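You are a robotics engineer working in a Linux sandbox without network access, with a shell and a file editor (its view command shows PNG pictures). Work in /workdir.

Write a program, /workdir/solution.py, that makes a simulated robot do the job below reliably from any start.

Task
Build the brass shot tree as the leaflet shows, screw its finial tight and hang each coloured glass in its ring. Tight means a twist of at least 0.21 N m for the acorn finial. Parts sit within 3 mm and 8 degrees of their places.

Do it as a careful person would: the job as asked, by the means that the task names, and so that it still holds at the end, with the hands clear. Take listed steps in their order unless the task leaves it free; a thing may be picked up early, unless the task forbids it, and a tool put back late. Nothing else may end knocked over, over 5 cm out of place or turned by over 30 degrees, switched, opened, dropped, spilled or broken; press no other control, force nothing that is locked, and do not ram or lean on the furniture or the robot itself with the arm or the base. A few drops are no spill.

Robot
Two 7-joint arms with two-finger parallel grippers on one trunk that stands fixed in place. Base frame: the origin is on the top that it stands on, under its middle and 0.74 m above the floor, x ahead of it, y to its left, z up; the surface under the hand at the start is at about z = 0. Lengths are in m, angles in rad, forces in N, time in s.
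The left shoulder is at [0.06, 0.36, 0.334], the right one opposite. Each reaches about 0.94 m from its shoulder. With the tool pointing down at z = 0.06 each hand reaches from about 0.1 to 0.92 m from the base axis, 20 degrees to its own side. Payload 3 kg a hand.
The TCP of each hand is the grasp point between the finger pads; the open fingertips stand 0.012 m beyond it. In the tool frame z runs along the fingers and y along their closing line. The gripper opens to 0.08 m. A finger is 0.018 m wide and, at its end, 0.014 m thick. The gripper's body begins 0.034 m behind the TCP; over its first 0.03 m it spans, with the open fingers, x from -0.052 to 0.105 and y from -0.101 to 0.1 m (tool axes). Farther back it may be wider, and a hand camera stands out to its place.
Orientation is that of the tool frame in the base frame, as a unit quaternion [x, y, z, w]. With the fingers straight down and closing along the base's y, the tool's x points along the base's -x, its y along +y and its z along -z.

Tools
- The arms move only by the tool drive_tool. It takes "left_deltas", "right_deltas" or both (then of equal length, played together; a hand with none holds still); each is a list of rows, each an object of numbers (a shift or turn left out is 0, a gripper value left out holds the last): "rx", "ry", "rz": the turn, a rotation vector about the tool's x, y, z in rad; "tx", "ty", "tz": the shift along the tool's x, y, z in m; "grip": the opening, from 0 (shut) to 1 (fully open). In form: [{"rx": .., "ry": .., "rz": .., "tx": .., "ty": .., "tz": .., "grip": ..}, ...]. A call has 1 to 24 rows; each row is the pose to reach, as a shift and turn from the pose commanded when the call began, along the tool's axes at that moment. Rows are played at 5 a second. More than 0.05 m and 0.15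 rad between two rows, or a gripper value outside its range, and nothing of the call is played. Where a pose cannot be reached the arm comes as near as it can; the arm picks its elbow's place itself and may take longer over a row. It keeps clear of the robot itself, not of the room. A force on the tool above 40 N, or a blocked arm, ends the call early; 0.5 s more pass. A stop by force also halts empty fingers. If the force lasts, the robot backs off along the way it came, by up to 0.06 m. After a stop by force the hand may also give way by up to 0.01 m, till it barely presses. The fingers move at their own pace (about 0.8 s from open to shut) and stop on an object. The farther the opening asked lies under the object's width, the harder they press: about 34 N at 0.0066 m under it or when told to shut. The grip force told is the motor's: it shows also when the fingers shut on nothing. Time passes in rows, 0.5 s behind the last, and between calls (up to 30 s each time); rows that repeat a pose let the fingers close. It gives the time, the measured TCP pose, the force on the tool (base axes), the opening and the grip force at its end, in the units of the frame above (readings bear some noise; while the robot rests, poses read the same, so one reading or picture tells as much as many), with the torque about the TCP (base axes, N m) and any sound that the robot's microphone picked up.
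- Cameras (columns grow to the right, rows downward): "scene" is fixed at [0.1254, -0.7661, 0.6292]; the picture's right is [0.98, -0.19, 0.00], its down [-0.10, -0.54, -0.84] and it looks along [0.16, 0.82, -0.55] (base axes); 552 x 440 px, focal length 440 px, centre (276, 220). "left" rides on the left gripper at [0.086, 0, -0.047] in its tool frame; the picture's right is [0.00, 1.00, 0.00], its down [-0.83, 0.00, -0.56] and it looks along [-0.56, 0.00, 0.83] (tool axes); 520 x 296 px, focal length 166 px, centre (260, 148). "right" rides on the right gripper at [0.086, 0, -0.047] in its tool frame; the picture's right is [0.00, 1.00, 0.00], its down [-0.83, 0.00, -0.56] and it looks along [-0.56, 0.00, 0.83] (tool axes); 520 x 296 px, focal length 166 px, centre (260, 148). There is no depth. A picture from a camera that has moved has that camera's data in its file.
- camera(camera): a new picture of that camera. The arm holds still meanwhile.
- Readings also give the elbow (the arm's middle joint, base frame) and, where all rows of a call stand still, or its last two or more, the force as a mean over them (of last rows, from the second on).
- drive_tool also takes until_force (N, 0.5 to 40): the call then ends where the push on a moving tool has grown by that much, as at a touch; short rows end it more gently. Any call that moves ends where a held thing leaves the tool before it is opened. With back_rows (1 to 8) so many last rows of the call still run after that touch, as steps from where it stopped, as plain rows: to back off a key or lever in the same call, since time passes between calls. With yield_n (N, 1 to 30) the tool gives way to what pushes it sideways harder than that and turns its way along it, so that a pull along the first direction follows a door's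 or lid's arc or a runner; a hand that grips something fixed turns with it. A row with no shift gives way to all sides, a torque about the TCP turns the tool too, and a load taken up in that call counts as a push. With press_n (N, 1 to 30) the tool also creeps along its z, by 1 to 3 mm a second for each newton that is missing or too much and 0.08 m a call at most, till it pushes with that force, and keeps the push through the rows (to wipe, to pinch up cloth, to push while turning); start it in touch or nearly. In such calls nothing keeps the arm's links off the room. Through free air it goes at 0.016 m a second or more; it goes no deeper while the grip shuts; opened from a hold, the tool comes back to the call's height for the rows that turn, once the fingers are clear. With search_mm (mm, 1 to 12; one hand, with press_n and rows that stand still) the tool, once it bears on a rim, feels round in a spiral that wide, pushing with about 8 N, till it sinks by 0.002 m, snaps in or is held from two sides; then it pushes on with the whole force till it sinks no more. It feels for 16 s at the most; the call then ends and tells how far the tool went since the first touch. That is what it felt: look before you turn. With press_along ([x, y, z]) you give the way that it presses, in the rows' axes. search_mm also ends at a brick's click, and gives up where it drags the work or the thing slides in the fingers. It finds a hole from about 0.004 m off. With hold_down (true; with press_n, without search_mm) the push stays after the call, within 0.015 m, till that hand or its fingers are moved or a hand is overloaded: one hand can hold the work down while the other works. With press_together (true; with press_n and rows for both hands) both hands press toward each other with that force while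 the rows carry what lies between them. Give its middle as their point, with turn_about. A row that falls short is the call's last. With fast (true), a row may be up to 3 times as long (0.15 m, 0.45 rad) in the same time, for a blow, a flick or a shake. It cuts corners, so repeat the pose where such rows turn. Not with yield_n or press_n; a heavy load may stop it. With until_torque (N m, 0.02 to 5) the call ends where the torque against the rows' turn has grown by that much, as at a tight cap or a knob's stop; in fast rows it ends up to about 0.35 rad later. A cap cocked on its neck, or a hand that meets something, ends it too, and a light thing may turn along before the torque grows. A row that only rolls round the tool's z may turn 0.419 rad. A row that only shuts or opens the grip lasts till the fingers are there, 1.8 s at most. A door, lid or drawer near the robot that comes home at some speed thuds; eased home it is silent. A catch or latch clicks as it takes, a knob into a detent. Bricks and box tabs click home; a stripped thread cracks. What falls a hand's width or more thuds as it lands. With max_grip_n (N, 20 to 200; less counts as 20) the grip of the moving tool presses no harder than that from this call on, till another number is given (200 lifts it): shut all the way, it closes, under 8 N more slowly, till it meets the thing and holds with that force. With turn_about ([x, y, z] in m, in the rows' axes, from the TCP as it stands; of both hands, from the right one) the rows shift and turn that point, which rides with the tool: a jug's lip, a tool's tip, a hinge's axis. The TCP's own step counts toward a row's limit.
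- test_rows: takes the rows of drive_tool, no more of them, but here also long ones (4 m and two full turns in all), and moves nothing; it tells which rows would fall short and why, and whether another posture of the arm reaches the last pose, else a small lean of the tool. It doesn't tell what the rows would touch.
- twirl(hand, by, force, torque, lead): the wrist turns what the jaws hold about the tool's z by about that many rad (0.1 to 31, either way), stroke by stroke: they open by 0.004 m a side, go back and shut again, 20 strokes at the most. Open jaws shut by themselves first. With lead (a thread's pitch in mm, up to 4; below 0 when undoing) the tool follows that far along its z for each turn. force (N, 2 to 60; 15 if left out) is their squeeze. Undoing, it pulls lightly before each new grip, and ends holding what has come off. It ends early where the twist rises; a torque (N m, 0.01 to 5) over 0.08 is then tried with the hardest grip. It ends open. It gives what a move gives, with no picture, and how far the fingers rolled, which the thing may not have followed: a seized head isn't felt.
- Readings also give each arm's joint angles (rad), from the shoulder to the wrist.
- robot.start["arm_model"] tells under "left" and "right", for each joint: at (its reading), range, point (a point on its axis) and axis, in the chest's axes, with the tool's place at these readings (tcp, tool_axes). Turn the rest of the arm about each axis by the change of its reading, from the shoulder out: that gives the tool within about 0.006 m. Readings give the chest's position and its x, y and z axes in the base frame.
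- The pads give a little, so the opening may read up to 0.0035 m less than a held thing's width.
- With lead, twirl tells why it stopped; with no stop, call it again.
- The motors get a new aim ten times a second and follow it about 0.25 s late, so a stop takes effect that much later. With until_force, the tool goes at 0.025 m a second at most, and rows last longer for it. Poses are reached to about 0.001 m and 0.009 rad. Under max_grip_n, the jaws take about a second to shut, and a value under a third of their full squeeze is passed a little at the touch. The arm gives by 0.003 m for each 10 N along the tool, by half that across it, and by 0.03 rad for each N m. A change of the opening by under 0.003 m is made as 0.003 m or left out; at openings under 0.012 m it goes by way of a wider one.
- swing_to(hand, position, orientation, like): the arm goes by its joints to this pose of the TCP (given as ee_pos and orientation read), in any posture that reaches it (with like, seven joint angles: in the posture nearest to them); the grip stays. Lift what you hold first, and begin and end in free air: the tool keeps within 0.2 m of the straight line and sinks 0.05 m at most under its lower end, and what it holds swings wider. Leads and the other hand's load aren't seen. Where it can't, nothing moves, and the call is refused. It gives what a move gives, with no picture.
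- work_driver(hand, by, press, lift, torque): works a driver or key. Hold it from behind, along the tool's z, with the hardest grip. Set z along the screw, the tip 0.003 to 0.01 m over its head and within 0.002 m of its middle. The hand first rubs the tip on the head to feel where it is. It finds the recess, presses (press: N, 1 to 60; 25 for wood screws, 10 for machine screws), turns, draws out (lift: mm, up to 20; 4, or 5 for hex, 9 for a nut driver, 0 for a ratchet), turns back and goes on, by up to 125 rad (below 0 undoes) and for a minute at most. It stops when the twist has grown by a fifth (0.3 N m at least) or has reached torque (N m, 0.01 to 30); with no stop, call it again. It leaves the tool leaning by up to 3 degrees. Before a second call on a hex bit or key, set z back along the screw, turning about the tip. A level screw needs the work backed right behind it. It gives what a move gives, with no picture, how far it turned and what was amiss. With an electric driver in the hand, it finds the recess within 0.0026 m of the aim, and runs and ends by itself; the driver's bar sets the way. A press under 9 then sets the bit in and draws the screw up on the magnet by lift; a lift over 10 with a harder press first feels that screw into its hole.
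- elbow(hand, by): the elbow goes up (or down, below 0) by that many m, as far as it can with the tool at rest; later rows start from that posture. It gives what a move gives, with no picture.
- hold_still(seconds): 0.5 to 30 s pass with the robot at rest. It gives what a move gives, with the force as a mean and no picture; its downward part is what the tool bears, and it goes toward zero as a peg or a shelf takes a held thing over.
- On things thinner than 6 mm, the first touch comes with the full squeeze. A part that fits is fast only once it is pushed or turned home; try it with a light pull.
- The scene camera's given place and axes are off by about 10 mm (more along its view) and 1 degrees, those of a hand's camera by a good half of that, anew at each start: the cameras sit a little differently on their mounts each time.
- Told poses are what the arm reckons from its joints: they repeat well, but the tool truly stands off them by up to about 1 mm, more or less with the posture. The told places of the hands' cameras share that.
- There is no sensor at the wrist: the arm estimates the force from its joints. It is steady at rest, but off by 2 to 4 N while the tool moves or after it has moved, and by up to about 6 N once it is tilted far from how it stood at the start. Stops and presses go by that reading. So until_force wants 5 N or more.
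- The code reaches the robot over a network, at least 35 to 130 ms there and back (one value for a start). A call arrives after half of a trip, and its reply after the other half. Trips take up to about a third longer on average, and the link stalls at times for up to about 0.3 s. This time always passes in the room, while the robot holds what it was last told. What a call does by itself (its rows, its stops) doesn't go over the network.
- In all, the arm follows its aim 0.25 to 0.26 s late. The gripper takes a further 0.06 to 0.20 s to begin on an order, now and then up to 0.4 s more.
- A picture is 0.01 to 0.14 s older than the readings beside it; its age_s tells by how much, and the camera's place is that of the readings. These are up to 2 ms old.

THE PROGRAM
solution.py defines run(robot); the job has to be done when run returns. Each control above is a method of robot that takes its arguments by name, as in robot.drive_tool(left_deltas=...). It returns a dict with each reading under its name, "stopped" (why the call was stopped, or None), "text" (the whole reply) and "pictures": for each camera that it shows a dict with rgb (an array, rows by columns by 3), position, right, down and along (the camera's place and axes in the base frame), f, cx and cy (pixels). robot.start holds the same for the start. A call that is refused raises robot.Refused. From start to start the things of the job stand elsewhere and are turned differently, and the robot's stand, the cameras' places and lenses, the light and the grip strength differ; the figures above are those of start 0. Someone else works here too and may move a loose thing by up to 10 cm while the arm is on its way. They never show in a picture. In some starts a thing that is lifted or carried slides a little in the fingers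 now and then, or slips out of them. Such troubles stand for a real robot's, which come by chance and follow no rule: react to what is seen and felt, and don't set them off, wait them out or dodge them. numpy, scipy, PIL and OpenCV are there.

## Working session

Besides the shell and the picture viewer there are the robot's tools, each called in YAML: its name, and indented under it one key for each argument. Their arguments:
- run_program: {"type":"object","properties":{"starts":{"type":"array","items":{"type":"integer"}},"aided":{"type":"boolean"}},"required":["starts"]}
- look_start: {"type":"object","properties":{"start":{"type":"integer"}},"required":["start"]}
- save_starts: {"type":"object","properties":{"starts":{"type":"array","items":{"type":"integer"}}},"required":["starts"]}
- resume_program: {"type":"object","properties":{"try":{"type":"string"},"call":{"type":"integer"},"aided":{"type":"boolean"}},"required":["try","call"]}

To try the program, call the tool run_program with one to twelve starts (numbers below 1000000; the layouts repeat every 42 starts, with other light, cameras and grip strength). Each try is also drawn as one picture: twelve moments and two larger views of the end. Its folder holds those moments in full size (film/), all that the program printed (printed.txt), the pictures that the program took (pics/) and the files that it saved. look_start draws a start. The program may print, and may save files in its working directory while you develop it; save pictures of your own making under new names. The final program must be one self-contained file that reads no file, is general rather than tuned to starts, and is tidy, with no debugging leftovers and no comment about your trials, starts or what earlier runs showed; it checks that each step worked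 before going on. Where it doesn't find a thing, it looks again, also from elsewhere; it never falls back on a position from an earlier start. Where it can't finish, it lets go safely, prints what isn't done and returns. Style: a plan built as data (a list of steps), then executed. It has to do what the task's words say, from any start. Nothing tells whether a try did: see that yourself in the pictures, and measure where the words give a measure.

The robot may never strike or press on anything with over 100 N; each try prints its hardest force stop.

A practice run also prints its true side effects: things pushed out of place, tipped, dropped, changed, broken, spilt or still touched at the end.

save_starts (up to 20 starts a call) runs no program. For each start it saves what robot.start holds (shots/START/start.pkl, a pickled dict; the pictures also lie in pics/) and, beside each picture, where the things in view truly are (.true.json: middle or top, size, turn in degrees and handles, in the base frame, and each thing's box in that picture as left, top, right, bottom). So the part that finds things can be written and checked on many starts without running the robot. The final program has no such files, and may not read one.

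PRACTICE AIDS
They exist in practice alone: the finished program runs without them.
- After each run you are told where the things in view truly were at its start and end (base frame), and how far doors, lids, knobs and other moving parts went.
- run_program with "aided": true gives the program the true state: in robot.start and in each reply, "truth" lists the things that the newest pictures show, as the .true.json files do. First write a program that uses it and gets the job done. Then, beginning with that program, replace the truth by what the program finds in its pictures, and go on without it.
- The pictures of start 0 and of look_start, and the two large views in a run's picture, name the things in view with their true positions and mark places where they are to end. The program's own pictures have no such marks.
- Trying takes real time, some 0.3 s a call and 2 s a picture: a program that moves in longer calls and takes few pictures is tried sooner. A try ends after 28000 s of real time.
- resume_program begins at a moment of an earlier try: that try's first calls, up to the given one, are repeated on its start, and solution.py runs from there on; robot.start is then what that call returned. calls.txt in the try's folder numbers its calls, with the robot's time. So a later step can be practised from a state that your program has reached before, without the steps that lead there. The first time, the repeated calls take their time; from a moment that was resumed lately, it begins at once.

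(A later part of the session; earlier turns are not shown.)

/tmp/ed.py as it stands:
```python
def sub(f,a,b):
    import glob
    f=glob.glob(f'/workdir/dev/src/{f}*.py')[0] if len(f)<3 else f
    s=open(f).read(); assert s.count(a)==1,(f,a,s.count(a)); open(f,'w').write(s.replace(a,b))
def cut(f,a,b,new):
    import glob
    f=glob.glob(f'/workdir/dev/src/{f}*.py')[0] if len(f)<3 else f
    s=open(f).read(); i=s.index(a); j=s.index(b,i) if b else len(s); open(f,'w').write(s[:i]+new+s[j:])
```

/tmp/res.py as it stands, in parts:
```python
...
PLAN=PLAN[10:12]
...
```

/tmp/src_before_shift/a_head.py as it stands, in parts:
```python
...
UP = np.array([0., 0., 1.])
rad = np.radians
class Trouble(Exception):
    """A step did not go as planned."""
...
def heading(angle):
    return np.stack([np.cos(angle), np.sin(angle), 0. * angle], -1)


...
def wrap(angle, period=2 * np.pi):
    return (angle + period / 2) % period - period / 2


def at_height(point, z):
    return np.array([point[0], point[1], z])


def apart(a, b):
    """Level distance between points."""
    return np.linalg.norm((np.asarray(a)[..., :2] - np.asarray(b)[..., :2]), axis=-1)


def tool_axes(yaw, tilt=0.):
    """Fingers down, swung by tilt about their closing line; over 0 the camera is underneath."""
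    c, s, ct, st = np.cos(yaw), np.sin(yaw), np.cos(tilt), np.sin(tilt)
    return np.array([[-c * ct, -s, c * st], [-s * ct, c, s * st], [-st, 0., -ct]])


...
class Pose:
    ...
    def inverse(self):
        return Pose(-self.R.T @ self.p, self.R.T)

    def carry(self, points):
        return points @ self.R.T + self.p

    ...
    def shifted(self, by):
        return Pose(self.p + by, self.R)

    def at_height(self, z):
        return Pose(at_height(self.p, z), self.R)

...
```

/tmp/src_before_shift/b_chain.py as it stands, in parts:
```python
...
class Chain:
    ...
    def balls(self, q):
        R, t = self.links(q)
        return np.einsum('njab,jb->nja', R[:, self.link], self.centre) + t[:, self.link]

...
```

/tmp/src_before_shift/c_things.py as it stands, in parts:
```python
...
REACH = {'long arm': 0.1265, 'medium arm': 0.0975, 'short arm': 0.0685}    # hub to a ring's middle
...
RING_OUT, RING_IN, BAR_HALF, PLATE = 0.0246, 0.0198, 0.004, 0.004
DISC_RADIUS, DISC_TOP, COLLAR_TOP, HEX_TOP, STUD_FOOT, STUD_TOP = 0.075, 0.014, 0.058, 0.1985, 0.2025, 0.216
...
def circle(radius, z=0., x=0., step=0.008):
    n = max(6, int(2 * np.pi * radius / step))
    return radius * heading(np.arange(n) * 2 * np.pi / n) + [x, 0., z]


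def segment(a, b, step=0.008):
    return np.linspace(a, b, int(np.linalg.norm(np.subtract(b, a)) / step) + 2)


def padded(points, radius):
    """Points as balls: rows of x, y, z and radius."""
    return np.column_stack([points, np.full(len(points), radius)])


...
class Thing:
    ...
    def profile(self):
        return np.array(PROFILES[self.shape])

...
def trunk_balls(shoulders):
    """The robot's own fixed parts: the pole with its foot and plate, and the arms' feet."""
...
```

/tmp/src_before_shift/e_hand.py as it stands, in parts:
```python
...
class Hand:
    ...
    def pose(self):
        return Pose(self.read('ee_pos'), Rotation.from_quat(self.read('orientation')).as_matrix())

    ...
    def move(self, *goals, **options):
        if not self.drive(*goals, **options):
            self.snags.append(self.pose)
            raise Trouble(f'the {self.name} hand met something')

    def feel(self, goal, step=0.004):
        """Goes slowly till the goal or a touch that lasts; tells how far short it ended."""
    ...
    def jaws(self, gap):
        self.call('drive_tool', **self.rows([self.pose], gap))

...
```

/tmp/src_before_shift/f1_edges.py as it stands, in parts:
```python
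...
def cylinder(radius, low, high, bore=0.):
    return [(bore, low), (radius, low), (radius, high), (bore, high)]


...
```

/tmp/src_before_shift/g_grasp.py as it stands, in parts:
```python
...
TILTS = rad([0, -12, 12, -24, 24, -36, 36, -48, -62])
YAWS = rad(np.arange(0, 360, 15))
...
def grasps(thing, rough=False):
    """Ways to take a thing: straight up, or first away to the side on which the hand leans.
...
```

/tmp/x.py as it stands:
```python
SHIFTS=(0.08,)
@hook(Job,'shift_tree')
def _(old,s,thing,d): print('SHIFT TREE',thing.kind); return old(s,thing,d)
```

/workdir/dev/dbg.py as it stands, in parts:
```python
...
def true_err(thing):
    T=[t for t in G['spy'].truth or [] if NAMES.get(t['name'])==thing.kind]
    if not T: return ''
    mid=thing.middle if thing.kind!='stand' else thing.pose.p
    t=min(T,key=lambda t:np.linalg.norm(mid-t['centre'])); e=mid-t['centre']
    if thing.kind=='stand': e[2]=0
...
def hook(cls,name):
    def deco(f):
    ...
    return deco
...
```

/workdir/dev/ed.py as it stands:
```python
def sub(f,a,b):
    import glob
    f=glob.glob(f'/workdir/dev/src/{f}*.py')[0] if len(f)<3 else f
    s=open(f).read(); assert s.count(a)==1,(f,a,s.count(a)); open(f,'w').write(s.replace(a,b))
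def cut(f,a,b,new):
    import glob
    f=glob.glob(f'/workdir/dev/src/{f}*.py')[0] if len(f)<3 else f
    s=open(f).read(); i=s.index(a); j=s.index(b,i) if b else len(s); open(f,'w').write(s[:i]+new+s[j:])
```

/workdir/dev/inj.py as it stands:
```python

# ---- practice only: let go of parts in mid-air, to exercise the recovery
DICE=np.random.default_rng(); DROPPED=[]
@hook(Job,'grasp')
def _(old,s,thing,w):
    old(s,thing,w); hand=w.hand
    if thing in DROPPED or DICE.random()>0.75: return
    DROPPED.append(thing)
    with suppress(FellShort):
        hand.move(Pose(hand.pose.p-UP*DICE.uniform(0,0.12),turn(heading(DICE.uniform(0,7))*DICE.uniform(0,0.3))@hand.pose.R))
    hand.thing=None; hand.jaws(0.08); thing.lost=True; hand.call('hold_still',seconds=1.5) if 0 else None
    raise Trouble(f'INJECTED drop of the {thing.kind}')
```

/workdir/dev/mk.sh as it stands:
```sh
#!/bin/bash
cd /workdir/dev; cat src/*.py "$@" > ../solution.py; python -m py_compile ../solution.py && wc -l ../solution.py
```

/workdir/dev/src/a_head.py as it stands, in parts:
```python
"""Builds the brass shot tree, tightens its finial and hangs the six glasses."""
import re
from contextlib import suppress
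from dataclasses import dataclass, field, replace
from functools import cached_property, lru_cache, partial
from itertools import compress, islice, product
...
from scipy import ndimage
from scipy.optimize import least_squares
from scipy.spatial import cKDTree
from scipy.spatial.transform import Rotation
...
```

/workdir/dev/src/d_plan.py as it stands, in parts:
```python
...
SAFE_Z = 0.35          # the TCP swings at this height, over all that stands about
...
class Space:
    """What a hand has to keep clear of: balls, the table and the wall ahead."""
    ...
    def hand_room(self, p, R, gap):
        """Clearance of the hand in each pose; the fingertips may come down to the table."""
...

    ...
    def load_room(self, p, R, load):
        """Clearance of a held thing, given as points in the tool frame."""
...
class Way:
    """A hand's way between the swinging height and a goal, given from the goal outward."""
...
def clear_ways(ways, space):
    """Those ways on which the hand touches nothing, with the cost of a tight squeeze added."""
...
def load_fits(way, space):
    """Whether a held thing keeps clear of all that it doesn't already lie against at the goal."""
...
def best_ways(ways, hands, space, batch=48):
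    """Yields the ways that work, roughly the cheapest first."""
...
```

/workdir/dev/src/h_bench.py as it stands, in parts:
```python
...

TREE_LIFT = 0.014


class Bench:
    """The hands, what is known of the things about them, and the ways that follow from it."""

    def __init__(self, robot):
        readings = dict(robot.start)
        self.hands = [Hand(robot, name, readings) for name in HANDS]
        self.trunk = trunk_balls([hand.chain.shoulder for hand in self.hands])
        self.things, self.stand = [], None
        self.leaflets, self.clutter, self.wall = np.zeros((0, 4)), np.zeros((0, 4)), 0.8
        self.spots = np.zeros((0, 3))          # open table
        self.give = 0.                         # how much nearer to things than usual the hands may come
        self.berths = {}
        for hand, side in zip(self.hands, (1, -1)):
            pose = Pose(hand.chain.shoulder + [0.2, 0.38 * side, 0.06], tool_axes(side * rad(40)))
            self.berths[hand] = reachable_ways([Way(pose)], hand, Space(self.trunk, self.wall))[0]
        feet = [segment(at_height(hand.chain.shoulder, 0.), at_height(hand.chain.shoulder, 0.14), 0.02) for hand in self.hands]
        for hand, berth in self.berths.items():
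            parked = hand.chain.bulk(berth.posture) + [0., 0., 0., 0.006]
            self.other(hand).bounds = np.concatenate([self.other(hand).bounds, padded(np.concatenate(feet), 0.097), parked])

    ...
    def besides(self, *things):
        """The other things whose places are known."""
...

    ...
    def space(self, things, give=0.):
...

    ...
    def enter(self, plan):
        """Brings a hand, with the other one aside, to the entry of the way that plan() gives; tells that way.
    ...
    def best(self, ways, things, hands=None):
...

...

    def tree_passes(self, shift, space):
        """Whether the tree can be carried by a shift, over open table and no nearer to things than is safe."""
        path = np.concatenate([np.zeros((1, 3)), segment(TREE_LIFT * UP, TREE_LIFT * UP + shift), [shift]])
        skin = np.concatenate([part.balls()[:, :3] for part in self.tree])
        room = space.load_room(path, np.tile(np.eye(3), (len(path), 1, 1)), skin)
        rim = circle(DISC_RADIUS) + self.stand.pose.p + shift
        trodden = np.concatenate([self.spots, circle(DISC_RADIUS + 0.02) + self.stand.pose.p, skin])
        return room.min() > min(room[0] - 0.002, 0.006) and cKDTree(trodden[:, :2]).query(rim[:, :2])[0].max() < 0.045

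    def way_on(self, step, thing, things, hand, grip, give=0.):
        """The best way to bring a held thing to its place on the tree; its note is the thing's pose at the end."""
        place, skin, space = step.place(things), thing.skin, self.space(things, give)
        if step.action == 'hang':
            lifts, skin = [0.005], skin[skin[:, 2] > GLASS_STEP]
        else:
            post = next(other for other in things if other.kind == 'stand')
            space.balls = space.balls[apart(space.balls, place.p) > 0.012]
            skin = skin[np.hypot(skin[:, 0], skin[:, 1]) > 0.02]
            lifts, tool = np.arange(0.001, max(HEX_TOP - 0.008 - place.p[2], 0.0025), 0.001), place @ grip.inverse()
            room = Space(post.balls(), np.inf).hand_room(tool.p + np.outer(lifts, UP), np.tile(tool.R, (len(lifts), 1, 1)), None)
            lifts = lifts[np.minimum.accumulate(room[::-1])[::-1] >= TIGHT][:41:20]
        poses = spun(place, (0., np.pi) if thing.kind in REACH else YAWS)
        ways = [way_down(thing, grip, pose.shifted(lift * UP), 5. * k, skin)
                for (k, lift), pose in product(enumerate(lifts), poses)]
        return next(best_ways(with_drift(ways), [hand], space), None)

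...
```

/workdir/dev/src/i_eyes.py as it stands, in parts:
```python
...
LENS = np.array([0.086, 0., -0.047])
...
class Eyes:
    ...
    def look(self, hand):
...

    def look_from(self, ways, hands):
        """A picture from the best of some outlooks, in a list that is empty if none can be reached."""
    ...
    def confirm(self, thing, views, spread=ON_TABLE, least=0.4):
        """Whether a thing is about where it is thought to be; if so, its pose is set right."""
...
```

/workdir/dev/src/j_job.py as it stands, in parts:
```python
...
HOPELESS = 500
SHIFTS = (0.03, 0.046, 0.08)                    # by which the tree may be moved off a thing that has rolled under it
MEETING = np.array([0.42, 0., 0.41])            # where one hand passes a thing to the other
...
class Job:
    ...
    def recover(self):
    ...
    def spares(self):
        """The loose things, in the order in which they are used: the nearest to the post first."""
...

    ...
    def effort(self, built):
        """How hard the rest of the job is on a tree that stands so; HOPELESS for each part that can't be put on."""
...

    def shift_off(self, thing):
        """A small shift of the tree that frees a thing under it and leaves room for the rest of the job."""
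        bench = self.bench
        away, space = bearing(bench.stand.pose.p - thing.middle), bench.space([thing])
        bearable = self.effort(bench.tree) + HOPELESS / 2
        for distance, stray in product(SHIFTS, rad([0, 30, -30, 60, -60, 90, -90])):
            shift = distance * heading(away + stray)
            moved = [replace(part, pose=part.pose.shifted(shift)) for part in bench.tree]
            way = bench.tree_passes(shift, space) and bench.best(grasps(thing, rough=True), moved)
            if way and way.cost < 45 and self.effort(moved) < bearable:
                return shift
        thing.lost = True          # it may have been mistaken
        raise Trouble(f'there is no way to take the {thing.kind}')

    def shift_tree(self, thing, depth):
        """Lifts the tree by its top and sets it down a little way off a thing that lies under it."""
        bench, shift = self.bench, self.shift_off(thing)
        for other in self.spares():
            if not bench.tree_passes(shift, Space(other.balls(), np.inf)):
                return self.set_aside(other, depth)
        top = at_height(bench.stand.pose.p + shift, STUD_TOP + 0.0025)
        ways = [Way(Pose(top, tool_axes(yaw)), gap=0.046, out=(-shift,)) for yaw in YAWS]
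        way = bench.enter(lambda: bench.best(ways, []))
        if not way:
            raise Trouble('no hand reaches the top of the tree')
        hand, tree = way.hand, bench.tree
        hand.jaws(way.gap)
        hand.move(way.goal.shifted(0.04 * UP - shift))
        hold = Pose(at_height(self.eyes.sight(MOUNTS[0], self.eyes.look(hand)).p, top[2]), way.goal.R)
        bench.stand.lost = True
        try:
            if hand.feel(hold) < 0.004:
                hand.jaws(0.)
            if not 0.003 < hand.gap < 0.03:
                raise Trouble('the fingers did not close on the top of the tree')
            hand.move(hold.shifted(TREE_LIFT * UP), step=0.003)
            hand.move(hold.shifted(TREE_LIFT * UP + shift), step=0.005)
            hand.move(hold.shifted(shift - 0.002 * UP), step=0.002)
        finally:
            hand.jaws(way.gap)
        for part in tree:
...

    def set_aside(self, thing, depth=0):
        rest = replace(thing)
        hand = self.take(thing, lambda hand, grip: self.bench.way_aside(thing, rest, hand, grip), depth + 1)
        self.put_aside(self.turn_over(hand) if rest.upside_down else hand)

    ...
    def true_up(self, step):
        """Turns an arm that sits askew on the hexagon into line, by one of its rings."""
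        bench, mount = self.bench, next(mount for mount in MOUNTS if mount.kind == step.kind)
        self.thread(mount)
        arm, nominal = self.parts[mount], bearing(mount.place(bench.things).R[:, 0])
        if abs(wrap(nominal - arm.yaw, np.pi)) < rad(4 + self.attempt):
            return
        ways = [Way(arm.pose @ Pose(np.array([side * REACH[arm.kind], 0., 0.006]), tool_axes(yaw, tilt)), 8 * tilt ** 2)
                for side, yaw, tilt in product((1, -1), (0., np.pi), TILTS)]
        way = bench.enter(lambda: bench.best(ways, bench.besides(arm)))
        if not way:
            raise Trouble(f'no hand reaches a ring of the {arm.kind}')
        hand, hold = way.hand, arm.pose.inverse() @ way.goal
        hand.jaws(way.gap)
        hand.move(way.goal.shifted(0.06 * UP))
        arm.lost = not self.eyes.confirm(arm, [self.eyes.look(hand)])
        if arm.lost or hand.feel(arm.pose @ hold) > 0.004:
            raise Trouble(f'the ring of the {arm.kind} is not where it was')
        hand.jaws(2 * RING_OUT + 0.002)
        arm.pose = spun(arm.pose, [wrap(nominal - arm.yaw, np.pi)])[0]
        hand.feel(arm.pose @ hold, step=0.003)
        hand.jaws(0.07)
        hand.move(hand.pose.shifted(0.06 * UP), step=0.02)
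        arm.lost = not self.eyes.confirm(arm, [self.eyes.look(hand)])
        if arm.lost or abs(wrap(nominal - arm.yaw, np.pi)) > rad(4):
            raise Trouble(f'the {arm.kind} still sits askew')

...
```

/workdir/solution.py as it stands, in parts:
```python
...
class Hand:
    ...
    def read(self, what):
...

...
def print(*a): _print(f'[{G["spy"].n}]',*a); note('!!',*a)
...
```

```bash
cd /workdir/dev; cat > e1.py <<'EOF'
from ed import *
sub('h','''TREE_LIFT = 0.014


class Bench:''','''class Bench:''')
cut('h','''    def tree_passes(self, shift, space):''','''    def way_on(self''','''    def tree_passes(self, shift, space):
        """Whether the tree can slide by a shift, over open table and no nearer to things than is safe."""
        path, skin = segment(0 * shift, shift), np.concatenate([part.balls()[:, :3] for part in self.tree])
        room = space.load_room(path, np.tile(np.eye(3), (len(path), 1, 1)), skin)
        rim = circle(DISC_RADIUS) + self.stand.pose.p + shift
        on_table = cKDTree(np.concatenate([self.spots, skin])[:, :2]).query(rim[:, :2])[0].max() < 0.045
        return on_table and room.min() > min(room[0] - 0.002, 0.006)

    def way_to_slide(self, arm, shift):
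        """A way to take the tree by an arm: by a ring's far wall or by the glass in it, with the fingers in line."""
        reach = REACH[arm.kind]
        for side in (1, -1):
            ring = arm.pose.carry(np.array([side * reach, 0., 0.]))
            glass = [part for part in self.tree if apart(part.pose.p, ring) < 0.01]
            x, z, gap = (reach, 0.02, 0.066) if glass else (reach + (RING_IN + RING_OUT) / 2, 0.006, 0.02)
            ways = [Way(arm.pose @ Pose(np.array([side * x, 0., z]), tool_axes(yaw, tilt)), 8 * tilt ** 2, gap)
                    for yaw, tilt in product(rad([90, -90] + [65, -65, 115, -115] * len(glass)), TILTS[:5])]
            others = self.besides(arm, *glass)
            for way in best_ways(ways, self.hands, self.space(others)):
                there = replace(way, goal=way.goal.shifted(shift))
                if self.best([there], [other for other in others if not other.placed], [way.hand]):
                    return way
        return None

''')
cut('j','''    def shift_off(self, thing):''','''    def set_aside(self''','''    def shift_off(self, thing):
        """The long arm and a shift along it that frees a thing under the tree and leaves room for the rest."""
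        bench = self.bench
        arms, bearable = [part for part in bench.tree if part.kind == 'long arm'], self.effort(bench.tree) + HOPELESS / 2
        for arm, distance, side in product(arms, SHIFTS, (1, -1)):
            shift = side * distance * heading(arm.yaw)
            moved = [replace(part, pose=part.pose.shifted(shift)) for part in bench.tree]
            way = bench.tree_passes(shift, bench.space([thing])) and bench.best(grasps(thing, rough=True), moved)
            if way and way.cost < 45 and self.effort(moved) < bearable:
                return arm, shift
        thing.lost = True          # it may have been mistaken
        raise Trouble(f'there is no way to take the {thing.kind}')

    def shift_tree(self, thing, depth):
        """Slides the tree off a thing that has rolled under it, unless something has to make room first."""
        bench, (arm, shift) = self.bench, self.shift_off(thing)
        for other in self.spares():
            if not bench.tree_passes(shift, Space(other.balls(), np.inf)):
                return self.set_aside(other, depth)
        tree, way = bench.tree, self.reach_ring(arm, lambda: bench.way_to_slide(arm, shift))
        hand, bench.stand.lost = way.hand, True
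        try:
            hand.jaws(0.)
            hand.move(hand.pose.shifted(shift), step=0.004)
        finally:
            hand.jaws(way.gap)
        for part in tree:
            part.pose = part.pose.shifted(shift)
        return self.recover()

    def reach_ring(self, arm, plan):
        """Brings open fingers down to a ring of an arm on the tree, on the way that plan() gives; tells that way."""
        way = self.bench.enter(plan)
        if not way:
            raise Trouble(f'no hand reaches a ring of the {arm.kind}')
        hand, hold = way.hand, arm.pose.inverse() @ way.goal
        hand.jaws(way.gap)
        hand.move(way.goal.shifted(0.06 * UP))
        arm.lost = not self.eyes.confirm(arm, [self.eyes.look(hand)])
        if arm.lost or hand.feel(arm.pose @ hold) > 0.004:
            raise Trouble(f'the ring of the {arm.kind} is not where it was')
        return way

''')
cut('j','''        way = bench.enter(lambda: bench.best(ways, bench.besides(arm)))''','''        hand.jaws(2 * RING_OUT + 0.002)''','''        hand = self.reach_ring(arm, lambda: bench.best(ways, bench.besides(arm))).hand
        hold = arm.pose.inverse() @ hand.pose
''')
sub('j','''SHIFTS = (0.03, 0.046, 0.08)                    # by which the tree may be moved off a thing that has rolled under it''',
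'''SHIFTS = (0.044, 0.07, 0.1)                     # by which the tree may slide off a thing that has rolled under it''')
EOF
python e1.py; rm e1.py; sed -i 's/0.08,/0.07,/' /tmp/x.py; cat >> /tmp/x.py <<'EOF'
EOF
python mkres.py 044_start39 102 10 12 /tmp/x.py
```

```text
2258 ../solution.py
call 515
```

resume_program:
  try: "044_start39"
  call: 515
  aided: true

```text
start 39: the program ran to its end; ended at 1305 s after 138 calls; force stops 0; side effects: tr arm1 was dropped, not set down; tr finial was dropped, not set down; tr arm2 was dropped, not set down; tr shot10 was dropped, not set down; tr sleeve0 was dropped, not set down; tr sleeve1 was dropped, not set down; picture: runs/048_start39/film.png
truly, at the start (base frame, m): tree stand middle [0.303, 0.22, 0.108], turned -86.0 degrees; long tree arm middle [0.4, 0.349, 0.009], turned 3.0 degrees; spacer sleeve middle [0.159, 0.497, 0.023], turned -168.0 degrees; green shooter glass middle [0.48, 0.021, 0.029], turned -158.0 degrees; green shooter glass middle [0.39, 0.094, 0.029], turned 174.0 degrees; medium tree arm middle [0.362, 0.437, 0.009], turned -7.0 degrees; spacer sleeve middle [0.168, 0.082, 0.023], turned 172.0 degrees; orange shooter glass middle [0.079, 0.148, 0.029], turned -180.0 degrees; orange shooter glass middle [0.253, 0.056, 0.029], turned -39.0 degrees; short tree arm middle [0.373, 0.588, 0.009], turned 118.0 degrees; blue shooter glass middle [0.137, 0.236, 0.029], turned 151.0 degrees; blue shooter glass middle [0.284, -0.082, 0.029], turned 137.0 degrees; acorn finial middle [0.484, 0.236, 0.012], turned 171.0 degrees; shot tree leaflet middle [0.671, 0.109, 0.133], turned -90.0 degrees; absinthe glass middle [0.42, 0.795, 0.053], turned -90.0 degrees; pewter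 saucer middle [0.31, 0.795, 0.007], turned -90.0 degrees
truly, at the end (base frame, m): tree stand middle [0.248, 0.185, 0.108], turned -88.0 degrees; long tree arm middle [0.248, 0.185, 0.067], turned 32.0 degrees; spacer sleeve middle [0.249, 0.185, 0.163], turned 58.0 degrees; green shooter glass middle [0.39, 0.094, 0.029], turned 174.0 degrees; medium tree arm middle [0.248, 0.185, 0.131], turned -86.0 degrees; spacer sleeve middle [0.248, 0.185, 0.099], turned -129.0 degrees; orange shooter glass middle [0.476, 0.371, 0.022], turned -9.0 degrees; short tree arm middle [0.248, 0.185, 0.195], turned 153.0 degrees; acorn finial middle [0.248, 0.185, 0.225], turned -149.0 degrees; absinthe glass middle [0.42, 0.795, 0.053], turned -90.0 degrees; slotted spoon middle [0.212, 0.827, 0.016], turned -90.0 degrees; pewter saucer middle [0.31, 0.795, 0.007], turned -90.0 degrees; slotted spoon middle [0.158, 0.827, 0.016], turned -90.0 degrees; absinthe glass middle [0.42, 0.895, 0.053], turned -90.0 degrees; spoon rack middle [0.185, 0.858, 0.008], turned -90.0 degrees; pewter saucer middle [0.31, 0.895, 0.007], turned -90.0 degrees
[6] pick_out finial False like 0.02 from (483.7 234.4 311.2) to (483.7 234.4 311.2) tilt 95 ERR (91.7 -44.6 299.2) tilt 95/103
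[26] pick_out finial True like 0.57 from (483.7 234.4 311.2) to (391.8 278.3 12.7) tilt 102 ERR (-0.2 -0.7 0.7) tilt 102/103
[26] aside finial
[26] set_on the finial: there is no way to take the finial
[26] aside finial
[26] set_on the finial: there is no way to take the finial
[26] aside finial
[26] SHIFT TREE finial
[77] pick_out finial True like 0.69 from (370.3 462.4 12.7) to (372.8 463.6 12.7) tilt 102 ERR (-1.2 -0.4 0.7) tilt 102/101
[138] The tree is built, its finial is tight and the six glasses hang in their rings.
```

```bash
cd /workdir; grep -A62 "SHIFT TREE" runs/048_start39/log.txt | cut -c1-170; grep "STEP tigh" -A30 runs/048_start39/log.txt | cut -c1-250
```

```text
!! SHIFT TREE finial
    [27] swing l [0.4293, 0.2976, 0.35] F[-0.5, 0.8, 0.8] g0.0801 t967.3 
    [29] drive l [0.4293, 0.2976, 0.3499] F[-0.4, 0.8, 0.7] g0.0199 t968.7 
    [30] drive l [0.4311, 0.2975, 0.124] F[0.3, 1.0, 0.2] g0.0199 t970.7 
    [31] pic 10 left
  confirm long arm True like 0.66 shift (0.3 -2.0 0.0) ERR (-0.5 -1.1 -0.1) yaw 0.7 tilt 0/0
    [32] drive l [0.4285, 0.2968, 0.0639] F[1.3, 1.4, 1.0] g0.0199 t974.8 6.0
    [33] drive l [0.4284, 0.2969, 0.0639] F[0.9, 1.8, 0.9] g0.006 t975.8 
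    [34] drive l [0.3721, 0.2632, 0.0648] F[11.4, 7.8, -0.7] g0.006 t979.9 
    [35] drive l [0.3721, 0.2634, 0.0646] F[0.1, 0.9, -1.3] g0.0199 t981.4 
    [36] drive l [0.3694, 0.2628, 0.35] F[1.2, 0.0, -1.5] g0.0199 t983.9 
    [37] swing l [0.2602, 0.7396, 0.4039] F[1.3, 0.4, 1.0] g0.0199 t987.2 
    [38] swing r [0.5755, -0.2833, 0.392] F[-0.4, -1.4, -1.8] g0.0801 t989.3 
    [39] swing r [0.2025, 0.2375, 0.3498] F[1.7, -1.5, -1.0] g0.0801 t992.1 
    [40] pic 11 right
    [41] swing r [0.2112, 0.1199, 0.3498] F[0.3, -0.3, 0.3] g0.0801 t995.4 
    [42] pic 12 right
    [43] swing r [0.2829, 0.1292, 0.3499] F[-0.6, -0.6, -1.9] g0.0801 t999.0 
    [44] pic 13 right
    [45] swing r [0.2727, 0.2478, 0.3499] F[0.5, -0.9, -1.8] g0.0801 t1001.4 
    [46] pic 14 right
    [47] swing r [0.5984, -0.3239, 0.3947] F[0.1, -0.7, 0.1] g0.0801 t1023.7 
    [48] swing r [0.2592, -0.7385, 0.4037] F[1.1, 0.2, 0.5] g0.0801 t1025.8 
    [49] swing l [0.3992, 0.2756, 0.3498] F[1.3, 0.2, -0.2] g0.0199 t1028.5 
  GRASP finial left (398.8 274.6 17.1) yaw 2 tilt -24 cost 11.6 out 0
    [51] drive l [0.3992, 0.2756, 0.3497] F[1.3, 0.1, 0.0] g0.0539 t1029.7 
    [52] drive l [0.3979, 0.2747, 0.0876] F[1.3, 0.2, 0.6] g0.0539 t1031.9 
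    [53] pic 15 left
  confirm finial True like 0.67 shift (-0.1 0.3 0.0) ERR (-0.3 -0.3 0.7) tilt 102/103
  neighbours gre 0.77:0.80 ora 0.25:0.29
    [54] drive l [0.3986, 0.2752, 0.0165] F[2.3, 0.7, 0.3] g0.0539 t1035.7 6.0
    [55] pic 16 left
  confirm finial True like 0.54 shift (-0.2 -0.2 0.0) ERR (-0.5 -0.6 0.7) tilt 102/103
    [56] drive l [0.399, 0.2749, 0.0176] F[2.2, 0.8, -0.8] g0.0539 t1036.6 
    [57] drive l [0.3983, 0.2741, 0.0167] F[2.9, 1.2, -0.3] g0.0539 t1037.4 
    [58] drive l [0.3982, 0.274, 0.0168] F[2.7, 2.2, -0.8] g0.0269 t1038.5 
    [59] drive l [0.3982, 0.2746, 0.0363] F[1.2, 0.7, -1.0] g0.0269 t1039.5 
    [60] drive l [0.3988, 0.274, 0.0881] F[1.7, 1.5, -1.6] g0.0269 t1041.2 
    [61] drive l [0.3974, 0.2744, 0.35] F[1.5, 0.2, -3.0] g0.0269 t1043.3 
    [62] swing l [0.3737, 0.4695, 0.3502] F[-0.1, 0.3, -1.3] g0.0269 t1045.8 
    [64] pic 17 left
  neighbours ora 1.00:0.76
    [65] drive l [0.3744, 0.4671, 0.0412] F[-0.9, 1.8, -0.7] g0.0269 t1048.3 
    [66] drive l [0.3733, 0.4693, 0.017] F[0.7, 0.1, 0.3] g0.0269 t1051.4 6.0
    [67] drive l [0.3733, 0.4693, 0.0168] F[0.9, 0.2, 1.3] g0.0449 t1052.4 
    [68] drive l [0.3734, 0.4695, 0.0866] F[0.4, -0.7, -0.5] g0.0449 t1053.5 
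    [69] pic 18 left
  confirm finial False like 0.10 shift (0.0 0.0 0.0) ERR (-3.7 -1.6 0.7) tilt 102/101
    [70] drive l [0.3736, 0.4683, 0.3503] F[0.3, 0.0, -0.7] g0.0449 t1055.8 
    [71] swing l [0.5329, 0.4035, 0.3499] F[0.0, 0.7, 0.6] g0.0449 t1059.6 
    [72] drive l [0.5328, 0.4035, 0.3499] F[0.0, 0.7, 0.6] g0.0797 t1060.7 
    [73] pic 19 left
    [74] swing l [0.3724, 0.5765, 0.3503] F[1.3, 0.7, 0.3] g0.0797 t1062.8 
    [75] pic 20 left
    [76] swing l [0.3598, 0.3181, 0.3496] F[1.1, 1.0, 0.4] g0.0797 t1065.0 
    [77] pic 21 left
!! pick_out finial True like 0.69 from (370.3 462.4 12.7) to (372.8 463.6 12.7) tilt 102 ERR (-1.2 -0.4 0.7) tilt 102/101
    [78] swing l [0.3725, 0.4727, 0.3498] F[0.9, 0.6, -0.7] g0.0797 t1069.8 
  GRASP finial left (372.6 472.9 14.6) yaw -269 tilt 0 cost 6.0 out 0
    [80] drive l [0.3729, 0.4724, 0.3497] F[0.3, 0.9, 0.0] g0.0457 t1071.0 
    [81] drive l [0.3729, 0.474, 0.0841] F[1.2, -0.2, 0.9] g0.0457 t1073.3 
    [82] pic 22 left
  confirm finial True like 0.71 shift (-0.1 0.0 0.0) ERR (-1.3 -0.3 0.7) tilt 102/101
STEP tighten the finial call 116 cpu 61
    [117] drive l [0.2468, 0.1844, 0.3499] F[-0.8, -1.8, -1.3] g0.0449 t1108.4 
    [118] swing l [0.3679, 0.403, 0.3169] F[1.9, -1.2, 0.6] g0.0449 t1110.9 
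    [119] swing l [0.2597, 0.7401, 0.404] F[1.9, -0.2, -1.6] g0.0449 t1113.1 
    [120] swing r [0.5596, -0.3208, 0.3931] F[0.8, -1.0, -0.2] g0.0801 t1115.9 
    [121] swing r [0.247, 0.1828, 0.3501] F[0.9, -0.1, -0.6] g0.0801 t1118.3 
    [123] drive r [0.2474, 0.1837, 0.3501] F[1.2, -0.3, -0.3] g0.0461 t1120.2 
    [124] drive r [0.2473, 0.1849, 0.2575] F[1.0, -0.3, 0.0] g0.0461 t1121.4 
    [125] pic 30 right
  confirm finial True like 0.72 shift (0.9 -0.2 -1.9) ERR (0.6 -1.3 -0.1) tilt 1/0
    [126] drive r [0.2484, 0.1832, 0.2287] F[1.0, -1.0, 0.3] g0.0461 t1123.7 6.0
    [127] drive r [0.2484, 0.1842, 0.228] F[1.2, 0.5, 0.5] g0.0461 t1124.4 
    [128] drive r [0.2485, 0.1841, 0.2278] F[0.5, 0.3, 0.3] g0.0461 t1125.2 
    [129] twirl r [0.2481, 0.1846, 0.224] F[0.7, 0.9, 0.8] g0.0418 t1188.3  fingers rolled: 18.326 strokes: 7
        T [-0.26, 0.03, 0.09] 0.1
    [130] twirl r [0.2477, 0.1851, 0.2206] F[1.5, 0.2, 0.1] g0.0418 t1248.8  fingers rolled: 15.533 strokes: 6
        T [-0.03, 0.01, 0.12] 0.0
    [131] twirl r [0.2479, 0.1849, 0.2196] F[0.6, -0.3, -1.3] g0.0418 t1284.9  fingers rolled: 4.59 strokes: 4 stopped: the twist at the wrist rose to the torque asked for
        T [-0.03, -0.18, 0.07] 0.0
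    [132] twirl r [0.2479, 0.185, 0.2195] F[0.3, -0.8, -1.1] g0.0418 t1296.2  fingers rolled: 0.0 strokes: 2 stopped: the twist at the wrist rose to the torque asked for
        T [-0.05, -0.17, 0.16] 0.1
    [133] drive r [0.2479, 0.185, 0.2195] F[0.3, -0.8, -1.1] g0.0459 t1297.1 
    [134] drive r [0.2481, 0.1851, 0.2448] F[1.4, -0.6, -1.9] g0.0459 t1297.9 
    [135] pic 31 right
  confirm finial True like 0.79 shift (-0.2 -1.3 0.1) ERR (-0.7 -2.1 -0.4) tilt 0/0
    [136] drive r [0.2476, 0.1849, 0.3496] F[1.0, 0.0, -1.0] g0.0459 t1299.4 
    [137] swing r [0.5628, -0.3181, 0.3899] F[1.3, -0.3, -0.8] g0.0459 t1302.0 
    [138] swing r [0.2608, -0.7396, 0.4037] F[0.1, 0.0, 0.0] g0.0459 t1304.6 
!! The tree is built, its finial is tight and the six glasses hang in their rings.
```

```bash
cd /workdir/dev; ./mk.sh; python -m pyflakes ../solution.py 2>&1 | head; awk 'length>120{print FILENAME":"FNR": "length": "$0}' src/*.py; python - <<'EOF'
import ast,re
s=open('/workdir/solution.py').read(); t=ast.parse(s)
names=set()
for n in ast.walk(t):
    if isinstance(n,(ast.FunctionDef,ast.ClassDef)): names.add(n.name)
    if isinstance(n,ast.Name) and isinstance(n.ctx,ast.Store): names.add(n.id)
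    if isinstance(n,ast.Attribute) and isinstance(n.ctx,ast.Store): names.add(n.attr)
    if isinstance(n,ast.alias): names.add((n.asname or n.name).split('.')[0])
    if isinstance(n,ast.arg): names.add(n.arg)
print([n for n in names if len(re.findall(r'\b'+n+r'\b',s))<2])
EOF
sed -n 1,60p src/f1_edges.py
```

```text
2148 ../solution.py
python3.13: No module named pyflakes
src/f1_edges.py:15: 121:         return [(cylinder(DISC_RADIUS, 0., DISC_TOP - 5e-4), 0.), (cylinder(0.0132, COLLAR_TOP - 0.003, COLLAR_TOP), 0.),
src/f1_edges.py:88: 121:     levels = np.r_[thing.profile[:, 1] - 2e-4, thing.profile[:, 1] + 2e-4, thing.height - 7e-4, 7e-4, 5e-4, PLATE - 5e-4]
src/f4_find.py:193: 122:             image = cv2.GaussianBlur(np.log(cv2.remap(view.rgb, pixels, None, cv2.INTER_CUBIC).clip(0) + 10), (0, 0), 1.5)
src/g_grasp.py:81: 125:         alike = [way] + [replace(way, goal=goal.shifted(side * goal.R[:, 1]), cost=cost + 23, gap=min(way.gap + 0.024, 0.08))
src/h_bench.py:20: 127:         feet = [segment(at_height(hand.chain.shoulder, 0.), at_height(hand.chain.shoulder, 0.14), 0.02) for hand in self.hands]
src/h_bench.py:23: 124:             self.other(hand).bounds = np.concatenate([self.other(hand).bounds, padded(np.concatenate(feet), 0.097), parked])
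src/h_bench.py:94: 122:         return min(([other for other, space in spaces.items() if not (clear_ways([way], space) and load_fits(way, space))]
src/h_bench.py:131: 129:             room = Space(post.balls(), np.inf).hand_room(tool.p + np.outer(lifts, UP), np.tile(tool.R, (len(lifts), 1, 1)), None)
src/h_bench.py:164: 123:         on_table = cKDTree(spots[:, :2]).query((thing.skin @ R.transpose(0, 2, 1) + p[:, None])[..., :2])[0].max(1) < 0.045
src/h_bench.py:165: 123:         options = [option for option, fits in zip(options, on_table & (space.load_room(p, R, thing.skin) > 0.012)) if fits]
src/i_eyes.py:53: 122:             ways = [Way(Pose(at_height(point + reach * heading(side) - R @ LENS, SAFE_Z - 0.01), R), 100 * (0.13 - reach))
src/i_eyes.py:98: 121:                 found = [thing for thing in found if all(apart(thing.middle, t.middle) > 0.018 for t in bench.besides())]
src/j_job.py:103: 131:         loose = [thing for thing in self.bench.things if thing.loose and all(hand.thing is not thing for hand in self.bench.hands)]
src/j_job.py:143: 121:         arms, bearable = [part for part in bench.tree if part.kind == 'long arm'], self.effort(bench.tree) + HOPELESS / 2
['least_squares', '__matmul__', '__str__']


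# ------------------------------------------------------ the edges of the things

BORES = {'hub': 0.0059, 'sleeve': 0.0066}


def cylinder(radius, low, high, bore=0.):
    return [(bore, low), (radius, low), (radius, high), (bore, high)]


def lathes(kind):
    """The round pieces of a thing: each a closed section (radius, height) and its place along x."""
    if kind == 'stand':
        return [(cylinder(DISC_RADIUS, 0., DISC_TOP - 5e-4), 0.), (cylinder(0.0132, COLLAR_TOP - 0.003, COLLAR_TOP), 0.),
                (cylinder(STUD_RADIUS - 2e-4, STUD_FOOT, STUD_TOP - 2e-4), 0.)]
    thing = Thing(kind, None)
    bore = BORES.get(thing.shape, 0.)
    pieces = [([(bore, thing.profile[0, 1]), *thing.profile, (bore, thing.height)], 0.)]
    if kind == 'finial':
        pieces += [(cylinder(0.0038, 0., 1e-4), 0.)]
    if kind in REACH:
        pieces += [(cylinder(RING_OUT, 0., PLATE, RING_IN), side * REACH[kind]) for side in (1, -1)]
    return pieces


def straight_edges(kind):
    """Each as its two ends and the normals of the two faces that meet in it."""
    if kind in REACH:
        return [([end * 0.016, side * BAR_HALF, z], [end * (REACH[kind] - RING_OUT - 0.002), side * BAR_HALF, z],
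                 [0., side, 0.], [0., 0., np.sign(z - PLATE / 2)])
                for end, side, z in product((1, -1), (1, -1), (0., PLATE))]
    edges = []
    for angle in rad(np.arange(0, 360, 60)) if kind == 'stand' else ():
        corner, face = HEX_CORNER * heading(angle), heading(angle + rad(30))
        edges += [(corner + 0.07 * UP, corner + HEX_TOP * UP, face, heading(angle - rad(30))),
                  (corner + HEX_TOP * UP, HEX_CORNER * heading(angle + rad(60)) + HEX_TOP * UP, face, face + UP / 2)]
    return edges


@lru_cache(None)
def edge_table(kind, step):
    """Points on edges (place, direction, two normals, sharpness) and on round flanks."""
    edges, flanks = [], []
    for section, x in lathes(kind):
        section = np.array(section)
        along = np.roll(section, -1, 0) - section
        normals = unit(along[:, ::-1] * [1, -1])
        for (radius, z), before, after, length in zip(section, np.roll(normals, 1, 0), normals, along):
            if radius > 0.002 and before[0] * after[1] - before[1] * after[0] > 0:
                n = int(np.clip(2 * np.pi * radius / step, 12, 72))
                edges += [[*(radius * out + [x, 0., z]), *np.cross(UP, out), *(before[0] * out + before[1] * UP),
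                           *(after[0] * out + after[1] * UP), before @ after < 0.8]
                          for out in heading(np.arange(n) * 2 * np.pi / n)]
            if after[0] > 0.2 and length[1] > 0.0015 + 0.003 * (x != 0):
                n = int(np.linalg.norm(length) / step) + 1
                flanks += [[x, *((radius, z) + length * (k + 0.5) / n), *after, side]
                           for k in range(n) for side in (1, -1)]
    for a, b, first, second in straight_edges(kind):
        n = int(np.clip(np.linalg.norm(np.subtract(b, a)) / step, 4, 20))
```

```bash
cd /workdir/dev; cat > e1.py <<'EOF'
from ed import *
sub('a','from scipy.optimize import least_squares\n','')
sub('a','"""Builds the brass shot tree, tightens its finial and hangs the six glasses."""','''"""Builds the brass shot tree, tightens its finial and hangs the six glasses.

PLAN, near the end, lists the steps and Job carries them out. Eyes finds the things by fitting their edges to the
hand cameras' pictures, Bench plans ways among them, and Hand drives an arm.
"""''')
sub('f1','''        return [(cylinder(DISC_RADIUS, 0., DISC_TOP - 5e-4), 0.), (cylinder(0.0132, COLLAR_TOP - 0.003, COLLAR_TOP), 0.),
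''','''        return [(cylinder(DISC_RADIUS, 0., DISC_TOP - 5e-4), 0.),
                (cylinder(0.0132, COLLAR_TOP - 0.003, COLLAR_TOP), 0.),
''')
sub('f1','''    levels = np.r_[thing.profile[:, 1] - 2e-4, thing.profile[:, 1] + 2e-4, thing.height - 7e-4, 7e-4, 5e-4, PLATE - 5e-4]
''','''    steps = thing.profile[:, 1]
    levels = np.r_[steps - 2e-4, steps + 2e-4, thing.height - 7e-4, 7e-4, 5e-4, PLATE - 5e-4]
''')
sub('f4','''            image = cv2.GaussianBlur(np.log(cv2.remap(view.rgb, pixels, None, cv2.INTER_CUBIC).clip(0) + 10), (0, 0), 1.5)
            x, y = np.gradient(image @ np.array([1., 0., -0.5]))
''','''            image = np.log(cv2.remap(view.rgb, pixels, None, cv2.INTER_CUBIC).clip(0) + 10)
            x, y = np.gradient(cv2.GaussianBlur(image, (0, 0), 1.5) @ np.array([1., 0., -0.5]))
''')
sub('g','''        alike = [way] + [replace(way, goal=goal.shifted(side * goal.R[:, 1]), cost=cost + 23, gap=min(way.gap + 0.024, 0.08))
                         for side in (0.0125, -0.0125) if rough]
''','''        wide = replace(way, cost=cost + 23, gap=min(way.gap + 0.024, 0.08))
        alike = [way] + [replace(wide, goal=goal.shifted(side * goal.R[:, 1])) for side in (0.0125, -0.0125) if rough]
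''')
sub('h','''        self.trunk = trunk_balls([hand.chain.shoulder for hand in self.hands])
''','''        shoulders = [hand.chain.shoulder for hand in self.hands]
        self.trunk = trunk_balls(shoulders)
''')
sub('h','''        feet = [segment(at_height(hand.chain.shoulder, 0.), at_height(hand.chain.shoulder, 0.14), 0.02) for hand in self.hands]
''','''        feet = padded(np.concatenate([segment(at_height(p, 0.), at_height(p, 0.14), 0.02) for p in shoulders]), 0.097)
''')
sub('h','''padded(np.concatenate(feet), 0.097), parked])''','''feet, parked])''')
sub('h','''        return min(([other for other, space in spaces.items() if not (clear_ways([way], space) and load_fits(way, space))]
                    for way, _ in ways), key=len, default=[])
''','''
        def hindering(way):
            return [other for other, space in spaces.items() if not (clear_ways([way], space) and load_fits(way, space))]

        return min((hindering(way) for way, _ in ways), key=len, default=[])
'''.replace("[other for other, space in spaces.items() if not (clear_ways([way], space) and load_fits(way, space))]","[other for other, room in spaces.items() if not (clear_ways([way], room) and load_fits(way, room))]"))
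sub('h','''            room = Space(post.balls(), np.inf).hand_room(tool.p + np.outer(lifts, UP), np.tile(tool.R, (len(lifts), 1, 1)), None)
''','''            p, R = tool.p + np.outer(lifts, UP), np.tile(tool.R, (len(lifts), 1, 1))
            room = Space(post.balls(), np.inf).hand_room(p, R, None)
''')
sub('h','''        on_table = cKDTree(spots[:, :2]).query((thing.skin @ R.transpose(0, 2, 1) + p[:, None])[..., :2])[0].max(1) < 0.045
        options = [option for option, fits in zip(options, on_table & (space.load_room(p, R, thing.skin) > 0.012)) if fits]
''','''        overhang = cKDTree(spots[:, :2]).query((thing.skin @ R.transpose(0, 2, 1) + p[:, None])[..., :2])[0].max(1)
        options = list(compress(options, (overhang < 0.045) & (space.load_room(p, R, thing.skin) > 0.012)))
''')
sub('i','''            ways = [Way(Pose(at_height(point + reach * heading(side) - R @ LENS, SAFE_Z - 0.01), R), 100 * (0.13 - reach))
                    for R in (tool_axes(yaw, rad(-20)) for yaw in YAWS[::2]) for reach in (0.13, 0.06)]
            views += views and self.look_from(ways, [views[-1].hand]) or self.look_from(ways, self.bench.hands)
''','''            ways = [Way(Pose(at_height(point + off * heading(side) - R @ LENS, SAFE_Z - 0.01), R), 100 * (0.13 - off))
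                    for R in (tool_axes(yaw, rad(-20)) for yaw in YAWS[::2]) for off in (0.13, 0.06)]
            views += self.look_from(ways, [view.hand for view in views[-1:]]) or self.look_from(ways, self.bench.hands)
''')
sub('i','''                found = [thing for thing in found if all(apart(thing.middle, t.middle) > 0.018 for t in bench.besides())]
''','''                taken = [thing.middle for thing in bench.besides()]
                found = [thing for thing in found if apart(taken, thing.middle).min() > 0.018]
''')
sub('j','''        loose = [thing for thing in self.bench.things if thing.loose and all(hand.thing is not thing for hand in self.bench.hands)]
''','''        loose = [thing for thing in self.bench.besides(*(hand.thing for hand in self.bench.hands)) if thing.loose]
''')
sub('j','''        arms, bearable = [part for part in bench.tree if part.kind == 'long arm'], self.effort(bench.tree) + HOPELESS / 2
''','''        arms = [part for part in bench.tree if part.kind == 'long arm']
        bearable = self.effort(bench.tree) + HOPELESS / 2
''')
EOF
python e1.py; rm e1.py; awk 'length>120{print FILENAME":"FNR": "length": "$0}' src/*.py; grep -n "least_squares" *.py | head -3; cat mock.py | head -80
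```

```text
ba0.py:3:from scipy.optimize import least_squares
ba0.py:35:        r=least_squares(lambda x:np.r_[res(x,sel),x[:3]/0.02,x[3:6]/0.05,x[6]/10],x,loss='soft_l1',f_scale=th/4); x=r.x
# kinematic mock of the robot and stub eyes: tests the job layer on all layouts
import sys,time,pickle,glob,json,traceback
exec(''.join(open(f).read() for f in sorted(glob.glob('/workdir/dev/src/*.py')))); exec(open('/workdir/dev/x_truth.py').read())
sys.path.insert(0,'/workdir/dev'); import util
class Mock:
    class Refused(Exception): pass
    def __init__(s,n):
        s.start=util.load(n); s.r={k:v for k,v in s.start.items() if k not in('pictures','truth')}; s.ch={h:Chain(s.start['arm_model'][h],np.array(s.start['chest position'])) for h in HANDS}; s.calls=0; s.pics=0; s.job=None; s.notes=[]
    def pose(s,h): return Pose(np.array(s.r[h+'_ee_pos']),Rotation.from_quat(s.r[h+'_orientation']).as_matrix())
    def put(s,h,P,q):
        q2,ok=s.ch[h].follow(np.array(q)[None],P.p[None],P.R[None],8)
        if not ok[0]: s.notes.append('unreached'); p,R,_=s.ch[h].forward(q2); P=Pose(p[0],R[0])
        s.r[h+'_ee_pos']=P.p.tolist(); s.r[h+'_orientation']=Rotation.from_matrix(P.R).as_quat().tolist(); s.r[h+'_joint angles']=q2[0].tolist()
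    def reply(s,stopped=None): s.calls+=1; return dict(s.r,stopped=stopped,text='')
    def drive_tool(s,**k):
        for h in HANDS:
            P=s.pose(h); last=Pose(np.zeros(3))
            rows=k.get(h+'_deltas',[]); assert len(rows)<=24
            for r in rows:
                d=Pose(np.array([r['tx'],r['ty'],r['tz']]),turn([r['rx'],r['ry'],r['rz']])); assert np.linalg.norm(d.p-last.p)<=0.05; last=d
                s.put(h,P@d,s.r[h+'_joint angles']); H=s.job.bench.hands[HANDS.index(h)]
                if H.thing and H.thing.kind=='finial':
                    f=(P@d@H.grip).p; off=apart(f,s.job.bench.stand.pose.p); floor=STUD_TOP if off>0.003 else 0.2115
                    if off<0.02 and f[2]<floor: s.put(h,(P@d).shifted((floor-f[2])*UP),s.r[h+'_joint angles']); return s.reply('force')
                if 'grip' in r:
                    g=r['grip']*0.08
                    if g==0:
                        t=min(s.job.bench.things,key=lambda t:np.linalg.norm(t.middle-P.p)); g=np.ptp(span(t,P.inverse()@t.pose)); s.notes.append(h[0].upper()+':'+t.kind.split()[0][:3]+('%+d'%np.degrees(np.arctan2(-P.R[2,0],-P.R[2,2])) if P.R[2,2]>-0.999 else ''))
                    s.r[h+'_finger_gap']=g
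        return s.reply()
    def swing_to(s,hand,position,orientation,like): s.put(hand,Pose(np.array(position),Rotation.from_quat(orientation).as_matrix()),like); return s.reply()
    def test_rows(s,**k): return dict(stopped=None,text='every row is in reach')
    def twirl(s,**k): return s.reply('the twist at the wrist rose to the torque asked for')
class V: pass
class StubEyes(Eyes):
    def look(s,hand): v=V(); v.hand=hand; hand.robot.pics+=1; return v
    def survey(s,stray):
        b=s.bench; s.tour(); T=s.T; C=[]; L=[]
        b.things=[from_truth(t,s.dir) for t in T if t['name'] in NAMES]; b.stand=[t for t in b.things if t.kind=='stand'][0]; b.stand.placed=True
        for k in set(PARTS):
            for _ in range(PARTS.count(k)-sum(t.kind==k for t in b.things)): b.hands[0].robot.notes.append('(no '+k+')'); b.things.append(Thing(k,standing(max(raster([[0.2,-0.3],[0.45,0.4]],0.02).reshape(-1,3),key=lambda p:min(apart(t.balls(),p).min() for t in b.things)))))
        for t in T:
            if 'leaflet' in t['name']: L.append(leaflet_balls(standing([t['centre'][0]-0.0965,t['centre'][1]],wrap(rad(t['yaw']+90),np.pi)))); b.wall=t['centre'][0]+0.11 if 'tree' in t['name'] else b.wall
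            elif t['name'] not in NAMES and max(t['size'][:2])<0.1 and t['foot_top_z'][1]>0.035:
                r=max(t['size'][:2])/2+0.008; top=max(0.08,t['foot_top_z'][1]+0.01)
                C+=[padded(circle(rr,z,step=0.012)+at_height(t['centre'],0),0.008) for rr,z in [(r,z) for z in np.arange(top,0,-0.012)]+[(r/2,top)]]
        b.leaflets=np.concatenate(L or [np.zeros((0,4))]); b.clutter=np.concatenate(C) if C else np.zeros((0,4)); s.look_at_post()
        P=np.concatenate([t.balls() for t in b.things]); b.spots=raster([[0.05,P[:,1].min()+0.01],[0.55,P[:,1].max()]],0.02).reshape(-1,3)
    def confirm(s,thing,*a,**k): thing.lost=False; return True
    def check_neighbours(s,*a): pass
    def check_grip(s,v): return True
    def sight(s,step,v): return step.place(s.bench.things)
def trial(n,direction=None):
    m=Mock(n); job=m.job=Job(m); e=job.eyes=StubEyes(job.bench); e.T=util.truth(n); e.dir=np.random.default_rng(n+SEED).uniform(0,6.28) if direction is None else direction; t0=time.time(); TT=[]
    try:
        for step in PLAN: t1=time.time(); job.carry_out(step); TT.append(time.time()-t1)
        job.let_go(); res='ok'
    except Trouble as t: res='FAIL '+str(t)
    print(n,res,'calls',m.calls,'pics',m.pics,'cpu %.0f (lay %.0f)'%(time.time()-t0,TT[1]),*m.notes,flush=True); return job
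SEED=int(sys.argv[2]) if len(sys.argv)>2 else 0; TRIES=4
if __name__=='__main__':
    for n in eval(sys.argv[1]): trial(n)
```

```bash
cd /workdir/dev; cat > /tmp/tw.py <<'EOF'
TWISTS=rad([6,3,-4,8,-8,13,-13])
@hook(Job,'shift_tree')
def _(old,s,thing,d): print('SHIFT TREE',thing.kind); return old(s,thing,d)
@hook(Job,'reach_ring')
def _(old,s,arm,p): print('REACH RING',arm.kind,true_err(arm),'off %.1f'%np.degrees(wrap(arm.yaw-s.bench.stand.yaw,rad(60)))); return old(s,arm,p)
EOF
./mk.sh dbg.py inj.py /tmp/tw.py; (OMP_NUM_THREADS=1 nohup python mock.py "range(42)" 5 > /tmp/mock5.txt 2>&1 &)
```

```text
2269 ../solution.py
```

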